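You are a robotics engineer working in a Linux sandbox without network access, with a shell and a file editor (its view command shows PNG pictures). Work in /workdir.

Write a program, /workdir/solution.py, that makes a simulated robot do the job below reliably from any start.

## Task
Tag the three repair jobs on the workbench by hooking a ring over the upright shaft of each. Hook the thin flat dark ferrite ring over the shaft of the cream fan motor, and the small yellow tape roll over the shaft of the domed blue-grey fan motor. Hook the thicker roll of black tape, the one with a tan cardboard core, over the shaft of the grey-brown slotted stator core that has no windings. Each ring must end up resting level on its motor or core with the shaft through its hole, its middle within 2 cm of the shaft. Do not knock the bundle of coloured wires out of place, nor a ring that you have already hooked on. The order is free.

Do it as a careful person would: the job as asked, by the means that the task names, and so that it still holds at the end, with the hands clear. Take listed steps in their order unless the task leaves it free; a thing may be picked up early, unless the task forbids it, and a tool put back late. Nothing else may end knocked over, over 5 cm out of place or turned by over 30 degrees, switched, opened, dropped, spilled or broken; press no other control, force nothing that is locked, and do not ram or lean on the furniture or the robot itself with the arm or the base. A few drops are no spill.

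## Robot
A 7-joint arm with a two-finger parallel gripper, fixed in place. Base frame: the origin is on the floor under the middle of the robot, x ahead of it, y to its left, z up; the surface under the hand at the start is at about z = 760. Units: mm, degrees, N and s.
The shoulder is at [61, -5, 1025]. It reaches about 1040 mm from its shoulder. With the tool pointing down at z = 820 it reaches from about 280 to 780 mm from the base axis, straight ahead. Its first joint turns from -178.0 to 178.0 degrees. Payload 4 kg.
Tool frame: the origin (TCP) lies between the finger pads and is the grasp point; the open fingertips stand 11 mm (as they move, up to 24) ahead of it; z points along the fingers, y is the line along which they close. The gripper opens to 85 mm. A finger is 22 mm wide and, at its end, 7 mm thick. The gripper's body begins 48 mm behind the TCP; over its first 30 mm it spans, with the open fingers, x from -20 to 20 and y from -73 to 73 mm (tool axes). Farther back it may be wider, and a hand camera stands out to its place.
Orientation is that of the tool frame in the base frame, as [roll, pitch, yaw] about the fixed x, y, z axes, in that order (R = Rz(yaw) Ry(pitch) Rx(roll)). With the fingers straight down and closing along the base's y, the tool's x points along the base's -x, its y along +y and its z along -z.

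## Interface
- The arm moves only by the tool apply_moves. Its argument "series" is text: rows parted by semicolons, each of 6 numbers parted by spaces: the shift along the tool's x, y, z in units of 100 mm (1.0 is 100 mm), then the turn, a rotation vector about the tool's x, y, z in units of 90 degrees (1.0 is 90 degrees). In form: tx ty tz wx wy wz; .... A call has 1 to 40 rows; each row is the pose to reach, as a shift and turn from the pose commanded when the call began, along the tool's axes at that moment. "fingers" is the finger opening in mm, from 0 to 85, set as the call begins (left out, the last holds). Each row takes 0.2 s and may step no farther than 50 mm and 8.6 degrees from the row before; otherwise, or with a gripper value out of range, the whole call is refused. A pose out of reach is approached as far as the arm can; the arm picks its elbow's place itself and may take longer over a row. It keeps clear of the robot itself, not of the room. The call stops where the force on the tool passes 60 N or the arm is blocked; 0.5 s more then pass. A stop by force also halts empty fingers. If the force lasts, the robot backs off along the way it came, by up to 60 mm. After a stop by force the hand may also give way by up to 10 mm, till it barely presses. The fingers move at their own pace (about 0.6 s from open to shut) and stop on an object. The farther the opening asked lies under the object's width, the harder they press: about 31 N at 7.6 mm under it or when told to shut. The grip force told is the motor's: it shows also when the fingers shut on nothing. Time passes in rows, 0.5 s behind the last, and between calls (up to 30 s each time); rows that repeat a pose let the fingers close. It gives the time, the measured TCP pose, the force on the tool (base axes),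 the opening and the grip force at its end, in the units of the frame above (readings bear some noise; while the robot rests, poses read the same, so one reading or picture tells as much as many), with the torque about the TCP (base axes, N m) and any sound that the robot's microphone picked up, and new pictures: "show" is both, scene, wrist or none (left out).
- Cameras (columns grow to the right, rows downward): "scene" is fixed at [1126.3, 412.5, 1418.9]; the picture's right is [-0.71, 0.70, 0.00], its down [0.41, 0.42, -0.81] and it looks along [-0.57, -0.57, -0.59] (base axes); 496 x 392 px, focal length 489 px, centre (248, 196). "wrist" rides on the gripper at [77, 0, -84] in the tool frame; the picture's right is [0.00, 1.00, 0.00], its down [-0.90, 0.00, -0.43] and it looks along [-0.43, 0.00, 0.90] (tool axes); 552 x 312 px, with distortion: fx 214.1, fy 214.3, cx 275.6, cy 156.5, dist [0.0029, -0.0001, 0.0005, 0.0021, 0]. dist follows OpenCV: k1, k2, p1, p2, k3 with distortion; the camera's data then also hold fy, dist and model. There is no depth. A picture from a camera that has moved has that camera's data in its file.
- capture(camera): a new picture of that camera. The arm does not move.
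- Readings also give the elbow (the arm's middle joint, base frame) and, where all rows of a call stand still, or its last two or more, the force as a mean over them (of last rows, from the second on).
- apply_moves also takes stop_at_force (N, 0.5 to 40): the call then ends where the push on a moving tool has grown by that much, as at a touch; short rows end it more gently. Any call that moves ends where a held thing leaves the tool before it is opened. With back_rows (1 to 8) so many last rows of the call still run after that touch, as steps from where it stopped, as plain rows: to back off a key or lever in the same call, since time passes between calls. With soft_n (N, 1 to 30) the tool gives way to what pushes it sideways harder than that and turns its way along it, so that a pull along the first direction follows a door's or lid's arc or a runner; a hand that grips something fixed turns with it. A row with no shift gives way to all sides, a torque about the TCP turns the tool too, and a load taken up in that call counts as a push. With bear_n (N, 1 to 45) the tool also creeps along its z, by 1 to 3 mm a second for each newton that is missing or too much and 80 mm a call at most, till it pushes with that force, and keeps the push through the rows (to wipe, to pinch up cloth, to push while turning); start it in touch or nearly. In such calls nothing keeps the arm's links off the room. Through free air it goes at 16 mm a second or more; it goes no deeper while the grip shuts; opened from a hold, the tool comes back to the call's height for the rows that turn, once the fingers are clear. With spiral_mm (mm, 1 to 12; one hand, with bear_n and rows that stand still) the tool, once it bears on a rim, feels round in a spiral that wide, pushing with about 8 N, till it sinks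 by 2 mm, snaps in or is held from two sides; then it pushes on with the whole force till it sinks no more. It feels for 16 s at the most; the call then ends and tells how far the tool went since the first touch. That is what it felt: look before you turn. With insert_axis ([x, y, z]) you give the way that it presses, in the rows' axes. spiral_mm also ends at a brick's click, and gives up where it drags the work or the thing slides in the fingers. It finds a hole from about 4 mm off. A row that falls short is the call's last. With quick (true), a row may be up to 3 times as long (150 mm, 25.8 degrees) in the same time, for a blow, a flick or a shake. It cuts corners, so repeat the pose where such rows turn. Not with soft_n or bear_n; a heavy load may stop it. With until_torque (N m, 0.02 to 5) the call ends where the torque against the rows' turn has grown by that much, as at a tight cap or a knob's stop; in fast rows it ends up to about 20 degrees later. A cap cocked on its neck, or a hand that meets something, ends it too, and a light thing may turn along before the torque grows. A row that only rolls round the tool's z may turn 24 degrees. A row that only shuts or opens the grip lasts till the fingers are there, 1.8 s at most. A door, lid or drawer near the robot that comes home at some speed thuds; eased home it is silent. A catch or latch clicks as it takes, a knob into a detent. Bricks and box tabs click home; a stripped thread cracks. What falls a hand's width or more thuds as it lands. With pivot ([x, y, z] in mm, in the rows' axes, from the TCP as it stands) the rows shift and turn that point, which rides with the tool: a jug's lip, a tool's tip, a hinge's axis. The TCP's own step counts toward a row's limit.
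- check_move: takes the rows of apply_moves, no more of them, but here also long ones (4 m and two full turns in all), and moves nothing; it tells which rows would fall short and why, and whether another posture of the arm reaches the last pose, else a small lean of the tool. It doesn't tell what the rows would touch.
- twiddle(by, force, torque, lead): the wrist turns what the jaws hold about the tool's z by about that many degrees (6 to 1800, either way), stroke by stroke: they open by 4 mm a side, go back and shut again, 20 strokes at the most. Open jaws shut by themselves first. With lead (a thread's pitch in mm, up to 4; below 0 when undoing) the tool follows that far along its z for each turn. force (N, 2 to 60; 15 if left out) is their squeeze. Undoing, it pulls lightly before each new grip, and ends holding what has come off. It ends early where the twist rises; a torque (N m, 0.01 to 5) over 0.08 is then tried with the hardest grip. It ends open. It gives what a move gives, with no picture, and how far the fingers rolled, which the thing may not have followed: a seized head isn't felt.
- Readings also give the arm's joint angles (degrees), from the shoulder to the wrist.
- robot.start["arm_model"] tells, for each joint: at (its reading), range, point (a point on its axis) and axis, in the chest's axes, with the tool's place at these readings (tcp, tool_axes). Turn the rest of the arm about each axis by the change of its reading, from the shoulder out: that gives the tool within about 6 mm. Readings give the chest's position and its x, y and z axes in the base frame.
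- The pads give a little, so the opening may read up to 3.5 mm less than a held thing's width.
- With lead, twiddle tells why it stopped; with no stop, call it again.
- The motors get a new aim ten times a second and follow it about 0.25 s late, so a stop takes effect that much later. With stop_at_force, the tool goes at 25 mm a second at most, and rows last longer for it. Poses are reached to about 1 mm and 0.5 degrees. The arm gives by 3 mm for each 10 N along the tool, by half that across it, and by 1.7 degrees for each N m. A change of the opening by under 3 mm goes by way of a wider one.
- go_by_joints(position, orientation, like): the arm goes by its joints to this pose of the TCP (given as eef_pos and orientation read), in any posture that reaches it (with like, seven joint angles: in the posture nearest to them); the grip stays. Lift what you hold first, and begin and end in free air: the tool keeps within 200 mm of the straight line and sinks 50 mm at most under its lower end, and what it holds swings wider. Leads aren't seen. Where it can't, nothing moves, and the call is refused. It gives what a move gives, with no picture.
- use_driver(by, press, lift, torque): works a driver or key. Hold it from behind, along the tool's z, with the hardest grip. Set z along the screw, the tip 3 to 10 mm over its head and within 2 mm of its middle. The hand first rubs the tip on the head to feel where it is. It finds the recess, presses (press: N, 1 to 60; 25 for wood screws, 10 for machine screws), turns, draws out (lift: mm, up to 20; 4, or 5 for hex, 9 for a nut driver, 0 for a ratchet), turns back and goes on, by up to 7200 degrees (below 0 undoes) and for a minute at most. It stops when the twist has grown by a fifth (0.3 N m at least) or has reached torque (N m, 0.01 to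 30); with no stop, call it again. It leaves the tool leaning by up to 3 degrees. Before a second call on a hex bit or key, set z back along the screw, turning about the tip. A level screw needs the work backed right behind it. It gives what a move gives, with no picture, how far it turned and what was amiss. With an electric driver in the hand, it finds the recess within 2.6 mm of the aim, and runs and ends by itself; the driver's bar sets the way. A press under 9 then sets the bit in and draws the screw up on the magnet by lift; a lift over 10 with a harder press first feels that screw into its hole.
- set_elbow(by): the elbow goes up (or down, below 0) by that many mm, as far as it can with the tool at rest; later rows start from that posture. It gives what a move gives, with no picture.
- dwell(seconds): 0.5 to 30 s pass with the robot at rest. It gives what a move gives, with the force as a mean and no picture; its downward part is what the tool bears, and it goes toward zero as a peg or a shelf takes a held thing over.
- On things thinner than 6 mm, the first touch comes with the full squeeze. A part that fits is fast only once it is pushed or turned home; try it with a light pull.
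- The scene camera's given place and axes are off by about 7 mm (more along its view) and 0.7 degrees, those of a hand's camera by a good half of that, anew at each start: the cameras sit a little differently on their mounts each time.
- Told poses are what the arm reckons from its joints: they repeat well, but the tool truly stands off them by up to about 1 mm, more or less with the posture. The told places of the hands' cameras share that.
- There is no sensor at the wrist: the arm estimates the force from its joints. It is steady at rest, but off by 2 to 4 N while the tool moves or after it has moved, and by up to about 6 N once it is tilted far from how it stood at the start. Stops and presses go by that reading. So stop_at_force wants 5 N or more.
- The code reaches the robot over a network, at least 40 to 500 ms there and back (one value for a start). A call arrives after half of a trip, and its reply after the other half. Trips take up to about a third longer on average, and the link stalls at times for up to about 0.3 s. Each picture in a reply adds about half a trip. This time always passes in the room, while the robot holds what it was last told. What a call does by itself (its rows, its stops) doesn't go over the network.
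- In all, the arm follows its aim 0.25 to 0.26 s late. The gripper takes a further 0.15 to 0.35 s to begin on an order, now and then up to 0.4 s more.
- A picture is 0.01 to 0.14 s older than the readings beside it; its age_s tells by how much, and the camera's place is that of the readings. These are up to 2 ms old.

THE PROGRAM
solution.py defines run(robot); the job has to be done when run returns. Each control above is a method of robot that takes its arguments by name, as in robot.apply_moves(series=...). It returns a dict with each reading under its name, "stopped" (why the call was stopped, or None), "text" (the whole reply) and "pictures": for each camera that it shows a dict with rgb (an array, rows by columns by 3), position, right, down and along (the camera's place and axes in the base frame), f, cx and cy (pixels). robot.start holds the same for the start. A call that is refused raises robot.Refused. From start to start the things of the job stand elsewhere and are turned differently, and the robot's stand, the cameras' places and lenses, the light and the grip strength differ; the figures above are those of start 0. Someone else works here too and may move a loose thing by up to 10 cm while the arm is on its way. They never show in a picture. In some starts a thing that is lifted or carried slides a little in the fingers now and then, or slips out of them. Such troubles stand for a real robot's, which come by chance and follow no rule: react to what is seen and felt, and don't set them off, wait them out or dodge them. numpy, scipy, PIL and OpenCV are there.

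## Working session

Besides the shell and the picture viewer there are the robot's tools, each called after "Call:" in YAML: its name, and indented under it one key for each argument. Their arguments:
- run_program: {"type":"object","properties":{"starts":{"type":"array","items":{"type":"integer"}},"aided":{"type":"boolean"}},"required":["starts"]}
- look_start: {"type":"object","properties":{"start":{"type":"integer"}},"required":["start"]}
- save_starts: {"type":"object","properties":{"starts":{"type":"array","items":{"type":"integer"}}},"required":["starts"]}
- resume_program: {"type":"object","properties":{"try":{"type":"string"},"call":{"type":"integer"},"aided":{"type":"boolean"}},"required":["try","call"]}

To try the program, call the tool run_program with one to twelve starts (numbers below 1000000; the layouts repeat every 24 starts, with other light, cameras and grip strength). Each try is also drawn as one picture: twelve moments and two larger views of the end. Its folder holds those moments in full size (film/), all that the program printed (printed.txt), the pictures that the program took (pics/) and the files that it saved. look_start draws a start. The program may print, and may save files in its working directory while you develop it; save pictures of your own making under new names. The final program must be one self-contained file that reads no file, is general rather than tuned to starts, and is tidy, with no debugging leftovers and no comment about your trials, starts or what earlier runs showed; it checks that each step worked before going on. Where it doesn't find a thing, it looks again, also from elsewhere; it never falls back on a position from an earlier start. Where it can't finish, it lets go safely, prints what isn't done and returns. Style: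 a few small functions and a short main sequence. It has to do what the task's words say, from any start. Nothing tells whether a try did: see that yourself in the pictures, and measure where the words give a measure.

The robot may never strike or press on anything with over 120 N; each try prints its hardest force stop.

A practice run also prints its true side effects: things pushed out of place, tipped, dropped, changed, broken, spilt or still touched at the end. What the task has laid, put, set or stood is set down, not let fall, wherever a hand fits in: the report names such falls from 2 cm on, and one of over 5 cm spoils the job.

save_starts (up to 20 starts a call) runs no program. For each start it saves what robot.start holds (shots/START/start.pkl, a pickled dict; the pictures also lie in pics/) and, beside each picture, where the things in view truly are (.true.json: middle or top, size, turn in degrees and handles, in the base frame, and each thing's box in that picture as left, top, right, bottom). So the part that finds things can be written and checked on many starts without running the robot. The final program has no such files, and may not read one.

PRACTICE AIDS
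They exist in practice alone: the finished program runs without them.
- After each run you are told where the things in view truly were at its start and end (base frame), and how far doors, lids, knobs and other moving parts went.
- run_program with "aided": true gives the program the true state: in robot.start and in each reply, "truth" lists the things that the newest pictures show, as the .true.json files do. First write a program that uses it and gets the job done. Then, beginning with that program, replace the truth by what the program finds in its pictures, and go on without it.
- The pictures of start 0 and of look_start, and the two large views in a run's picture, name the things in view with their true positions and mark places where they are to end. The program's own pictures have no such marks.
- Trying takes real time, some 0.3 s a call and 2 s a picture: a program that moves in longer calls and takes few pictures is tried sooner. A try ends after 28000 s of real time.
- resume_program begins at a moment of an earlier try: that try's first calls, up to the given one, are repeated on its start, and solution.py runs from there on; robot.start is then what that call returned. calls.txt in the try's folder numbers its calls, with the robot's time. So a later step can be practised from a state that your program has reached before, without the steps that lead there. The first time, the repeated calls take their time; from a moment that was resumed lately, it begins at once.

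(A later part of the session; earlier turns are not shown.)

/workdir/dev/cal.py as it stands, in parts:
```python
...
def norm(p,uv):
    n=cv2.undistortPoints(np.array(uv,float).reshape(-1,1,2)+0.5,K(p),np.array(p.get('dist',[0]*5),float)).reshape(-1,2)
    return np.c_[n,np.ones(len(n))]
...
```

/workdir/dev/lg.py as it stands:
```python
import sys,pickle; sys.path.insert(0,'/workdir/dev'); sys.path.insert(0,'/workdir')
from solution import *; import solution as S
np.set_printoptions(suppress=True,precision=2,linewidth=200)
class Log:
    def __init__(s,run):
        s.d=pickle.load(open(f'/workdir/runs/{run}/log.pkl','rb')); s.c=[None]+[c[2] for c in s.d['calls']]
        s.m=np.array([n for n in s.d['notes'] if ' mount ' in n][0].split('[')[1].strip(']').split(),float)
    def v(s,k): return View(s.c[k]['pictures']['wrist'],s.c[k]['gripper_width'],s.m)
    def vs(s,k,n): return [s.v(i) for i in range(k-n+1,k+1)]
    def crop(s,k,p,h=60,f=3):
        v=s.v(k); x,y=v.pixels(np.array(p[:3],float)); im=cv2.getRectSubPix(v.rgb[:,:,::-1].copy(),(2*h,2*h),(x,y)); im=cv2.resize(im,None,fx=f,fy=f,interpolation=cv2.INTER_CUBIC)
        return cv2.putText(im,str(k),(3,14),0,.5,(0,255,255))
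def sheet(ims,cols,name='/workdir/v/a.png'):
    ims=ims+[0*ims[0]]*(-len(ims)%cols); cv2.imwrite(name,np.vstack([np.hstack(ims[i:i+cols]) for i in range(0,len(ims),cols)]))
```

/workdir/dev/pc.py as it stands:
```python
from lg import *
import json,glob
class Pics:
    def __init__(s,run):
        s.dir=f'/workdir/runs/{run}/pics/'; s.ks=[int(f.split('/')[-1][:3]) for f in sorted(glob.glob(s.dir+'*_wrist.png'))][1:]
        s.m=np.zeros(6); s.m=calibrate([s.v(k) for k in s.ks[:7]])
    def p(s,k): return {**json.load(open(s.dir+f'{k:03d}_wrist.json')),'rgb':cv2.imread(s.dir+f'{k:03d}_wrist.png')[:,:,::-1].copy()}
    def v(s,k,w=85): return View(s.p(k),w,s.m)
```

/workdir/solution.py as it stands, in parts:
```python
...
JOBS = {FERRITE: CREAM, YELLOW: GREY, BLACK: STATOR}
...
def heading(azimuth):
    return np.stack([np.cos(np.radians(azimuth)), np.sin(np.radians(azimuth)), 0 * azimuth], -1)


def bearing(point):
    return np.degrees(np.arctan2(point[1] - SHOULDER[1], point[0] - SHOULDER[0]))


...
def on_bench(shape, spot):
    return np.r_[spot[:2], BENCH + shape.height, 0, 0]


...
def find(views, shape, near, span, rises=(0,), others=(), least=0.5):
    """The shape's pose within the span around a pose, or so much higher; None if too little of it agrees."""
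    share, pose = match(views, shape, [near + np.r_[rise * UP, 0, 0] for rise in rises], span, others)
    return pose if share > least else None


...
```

View /workdir/v/a.png

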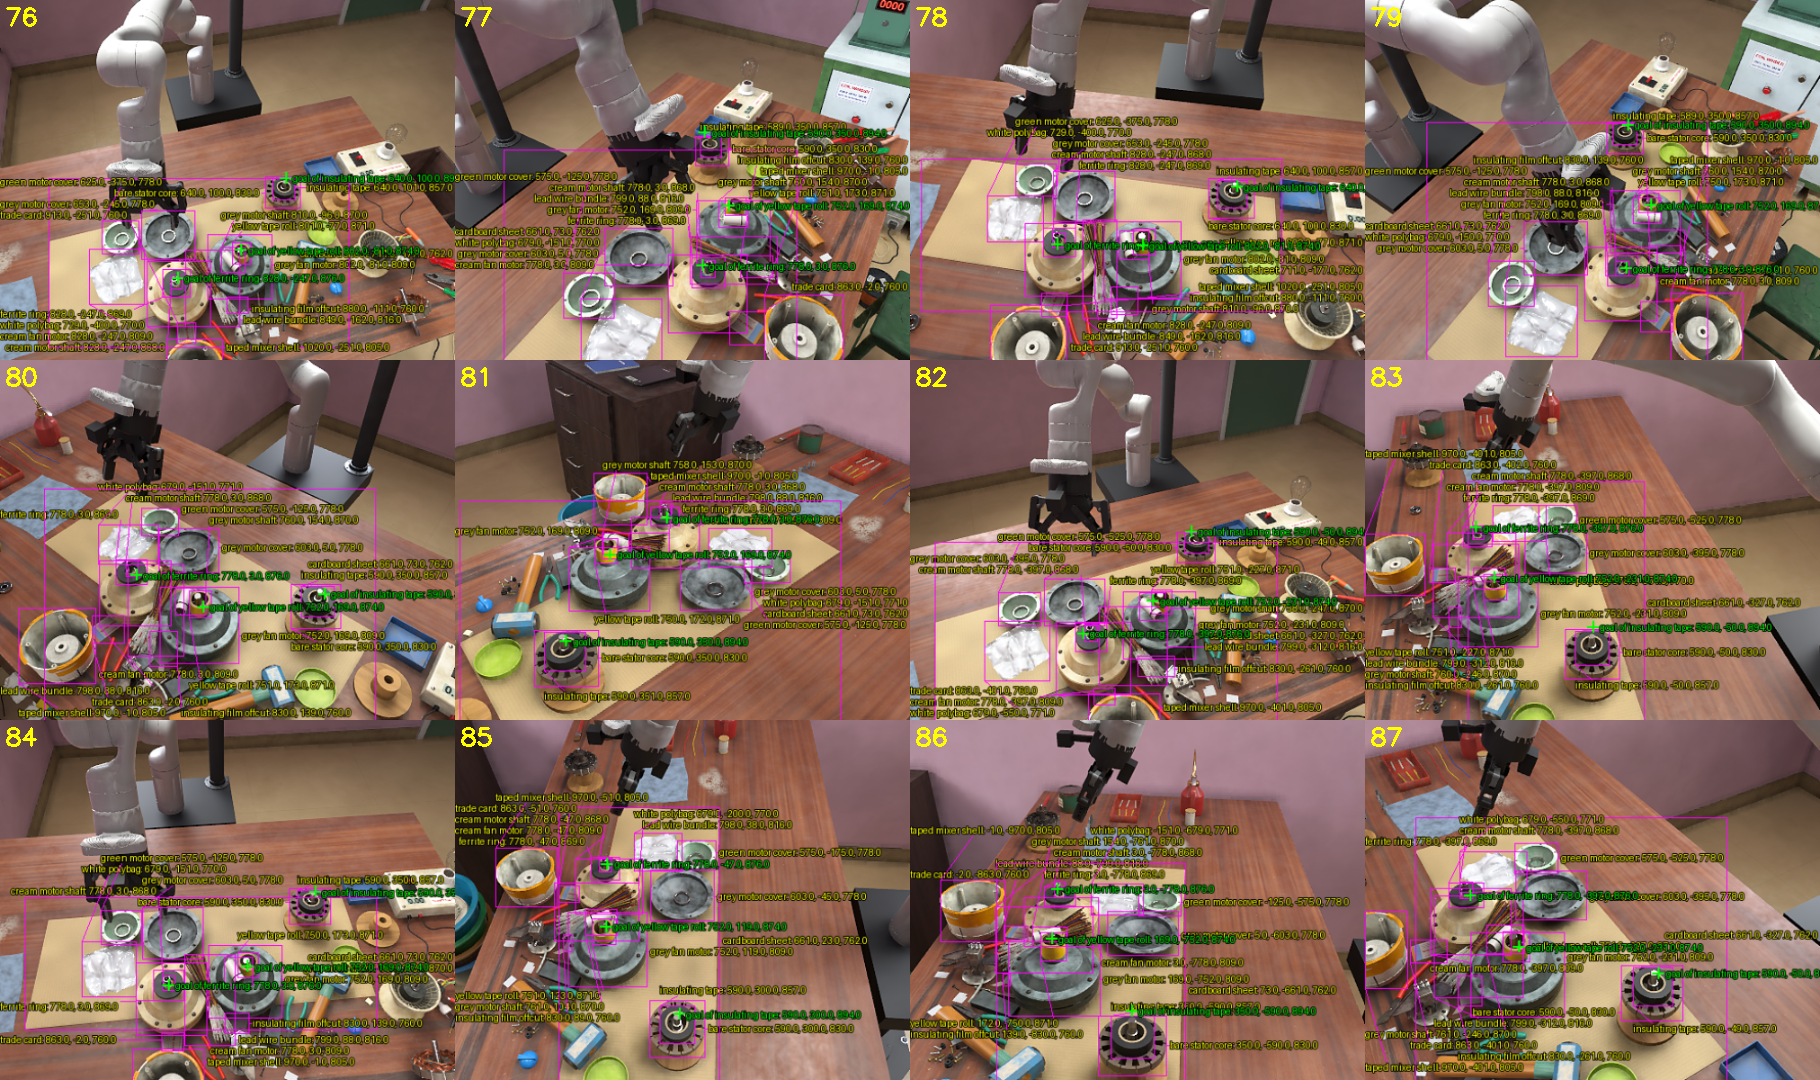

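```bash
cd /workdir && cat > dev/t80.py <<'EOF'
from pc import *
from multiprocessing import Pool
def one(k):
    P=Pics(f'038_start{k}'); out=[]
    # groups of five close-ups: consecutive pictures at the close-up height
    pos=[np.array(P.p(i)['position']) for i in P.ks]
    i=7
    while i<len(P.ks)-4:
        g=pos[i:i+5]
        if all(abs(p[2]-1054)<12 for p in g) and max(np.linalg.norm(p-g[0]) for p in g)<60:
            vs=[P.v(j) for j in P.ks[i:i+5]]; c=g[0]+21*heading(bearing(g[0]))
            for ring in JOBS:
                pose=find(vs,ring,on_bench(ring,c),30,(0,9),least=0.75)
                if pose is not None: out.append(f'{P.ks[i]}:{ring.name.split()[0]}{pose[:3].round()}'); break
            i+=5
        else: i+=1
    return k,out
if __name__=='__main__':
    with Pool(2) as p:
        for k,o in p.imap(one,(76,78,83,84,85,86)): print(k,*o,flush=True)
EOF
cd dev; python3 t80.py; cd ..; cmp solution.py dev/final_v18.py && cmp solution.py runs/038_start87/solution.py && echo same
```

```text
76 19:ferrite[805.  41. 770.] 54:yellow[909. -14. 801.] 87:black[ 607. -125.  780.] 116:black[669. -65. 781.]
78 19:ferrite[805.  40. 771.] 54:yellow[910. -15. 802.] 88:yellow[620. -27. 777.] 117:yellow[ 604. -102.  777.]
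83 20:ferrite[ 755. -110.  770.] 55:yellow[ 860. -164.  802.] 88:yellow[ 588. -247.  776.] 117:yellow[ 620. -173.  776.]
84 20:ferrite[754. 291. 770.] 38:ferrite[724. 301. 770.] 72:yellow[859. 236. 802.] 104:yellow[603. 244. 778.] 133:yellow[584. 170. 779.] 157:yellow[583. 169. 779.] 190:yellow[587. 255. 779.]
85 19:ferrite[756. 242. 771.] 54:yellow[861. 187. 803.] 88:yellow[566. 106. 777.] 111:yellow[632. 119. 778.]
86 19:ferrite[ 290. -755.  771.] 37:ferrite[ 301. -725.  770.] 71:yellow[ 235. -860.  802.] 103:black[ 170. -567.  782.] 129:black[ 170. -567.  782.] 151:black[ 123. -608.  782.]
same
```

```bash
cd /workdir && diff dev/final_v17.py solution.py | grep '^>' | cut -c3- | sed -n 1,200p | grep -v '^$' | sed -n '1,12p;48,125p'; grep -niE 'trial|start [0-9]|debug|open\(|pickle|truth' solution.py
```

```text
from contextlib import contextmanager
from dataclasses import dataclass, replace
from scipy import ndimage, signal, special
FAINT, PLAIN = 0.08, 0.3  # likeness that is worth a closer fit, and one that needs none
SURE = 0.7  # share of an outline that leaves no doubt
DARK, TAN, OCHRE, LEMON = (-0.3, 0.01, 0.02), (0.1, 0.10, 0.17), (0.1, 0.16, 0.32), (0.3, 0.19, 0.85)
UPTURNED = replace(YELLOW, bands=((19, LEMON),))
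def on_bench(shape, spot):
    return np.r_[spot[:2], BENCH + shape.height, 0, 0]
    near = on_bench(shape, near)
def yellow_patches(views, near, span, cell):
    """A grid of spots around a place, and for each view where it shows the yellow roll's bright wall."""
        raise Setback(f"there is no room to take the tipped {ring.name}")
    return best
        scores, poses = zip(*[likeness([scene], shape, on_bench(shape, aim), 600, 3.0) for shape in SEARCH_ORDER])
        self.middle = np.average(poses, 0, scores)[:3]
    def sweeps(self):
        """Looks over the bench from above, then farther afield; yields each look's centre and views."""
        for ahead, side in ((0, 0), (150, 0), (-30, 220), (-30, -220), (-190, 0)):
            yield centre, views
    def survey(self, wanted):
        """Notes whatever the sweeps show, until the wanted thing is among it."""
        for centre, views in self.sweeps():
    def yellow_spot(self):
        """The place where several views of a sweep show the yellow roll's wall."""
        for centre, views in self.sweeps():
            spots, patches = yellow_patches(views, centre, 350, 3)
            votes = cv2.blur(patches.sum(0), (9, 9))
            if votes.max() > 1.5:
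                return spots[votes.argmax()]
        raise Setback(f"the {YELLOW.name} does not lie on its side on the bench")
    def bare_spot(self):
        """A place between the robot and the work that is bare for a hand's length to either side."""
        for azimuth in bearing(self.middle) + np.array([0, 20, -20, 40, -40, 60, -60]):
            spot = np.r_[SHOULDER[:2], BENCH] + 430 * heading(azimuth)
            offsets = surface(self.arm.look_around(spot, CLOSE_UP)) - spot
            near = (abs(offsets @ heading(azimuth)) < 75) & (abs(offsets @ heading(azimuth + 90)) < 150)
            if np.sum(offsets[near, 2] > 10) < 0.005 * near.sum():
                return spot
        raise Setback("there is no bare spot on the bench")
    def lies_flat(self, ring):
        return ring in self.places and np.hypot(*self.places[ring][3:]) < 30
def descend(arm, ring, position, rotation):
    if arm.lower(position + 10 * UP, rotation, step=5) > 5 or arm.lower(position, rotation, step=1.5) > 7:
        raise Setback(f"the fingers met something over the {ring.name}")
def grip(arm, ring, point):
    """Shuts the fingers on the ring; gives a point on its middle plane in the tool frame."""
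    arm.set_fingers(2 * ring.radius - SQUEEZE)
    if not arm.holds(ring):
        raise Setback(f"the fingers missed the {ring.name}")
    return arm.rotation.inv().apply(point - arm.position) * [1, 0, 1]
    descend(arm, ring, *hand_pose(pose, azimuth, tilt, opening, depth))
    return grip(arm, ring, pose[:3])
def set_down(arm, position, rotation):
@contextmanager
def carrying(arm, bench, ring, held):
    """Lets the ring go after the steps within; if they fail, it first goes back to where it was taken."""
    taken_at = arm.position, arm.rotation
    try:
        yield
    except Setback:
        if arm.holds(ring):
            set_down(arm, *taken_at)
        raise
    finally:
        bench.places[ring] = np.r_[arm.position + arm.rotation.apply(held), 0, 0]
        arm.set_fingers(2 * ring.radius + PLAY)
        arm.rise()
def quarter_turn(arm, bench, lie, points, spot):
    """Takes the yellow roll and sets it on a bare spot, so that what faced along its lie faces down."""
    tilt, position, rotation = plan_turnover(points, YELLOW, lie, bench.places)
    arm.travel(position, rotation, fingers=2 * YELLOW.radius + PLAY)
    arm.move(within_reach(position + 70 * UP, rotation))
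    descend(arm, YELLOW, position, rotation)
    held = grip(arm, YELLOW, lie[:3])
    turned = lean(bearing(spot) + 90, max(tilt + lie[3] - 90, -35))
    with carrying(arm, bench, YELLOW, held):
        set_down(arm, spot + (YELLOW.height / 2 - 3) * UP - turned.apply(held), turned)
def stand_up(arm, bench):
    """Turns the fallen yellow roll, a quarter at a time, until it stands right way up."""
    near, spot = bench.yellow_spot(), bench.bare_spot()
    toward = bearing(near)
    for _ in range(4):
        views = arm.look_around(near, CLOSE_UP)
        (upright, _), (upturned, pose) = (likeness(views, face, on_bench(face, near), 50, 2.0)
                                          for face in (YELLOW, UPTURNED))
        if upright > PLAIN:
            return
        middle = pose[:3] - YELLOW.height / 2 * UP
        lie = np.r_[middle, 0, toward] if upturned > PLAIN else find_tipped(views, near, toward)
314:        def misses(trial):
315:            return ((np.vstack([outline(view, shape, trial)[0] for view in views]) - at) * normals).sum(1)[seen]
317:        pose = least_squares(lambda trial: np.r_[weights[seen] * np.arcsinh(misses(trial) / 0.4),
318:                                                 stiffness * (trial - guess)],
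```

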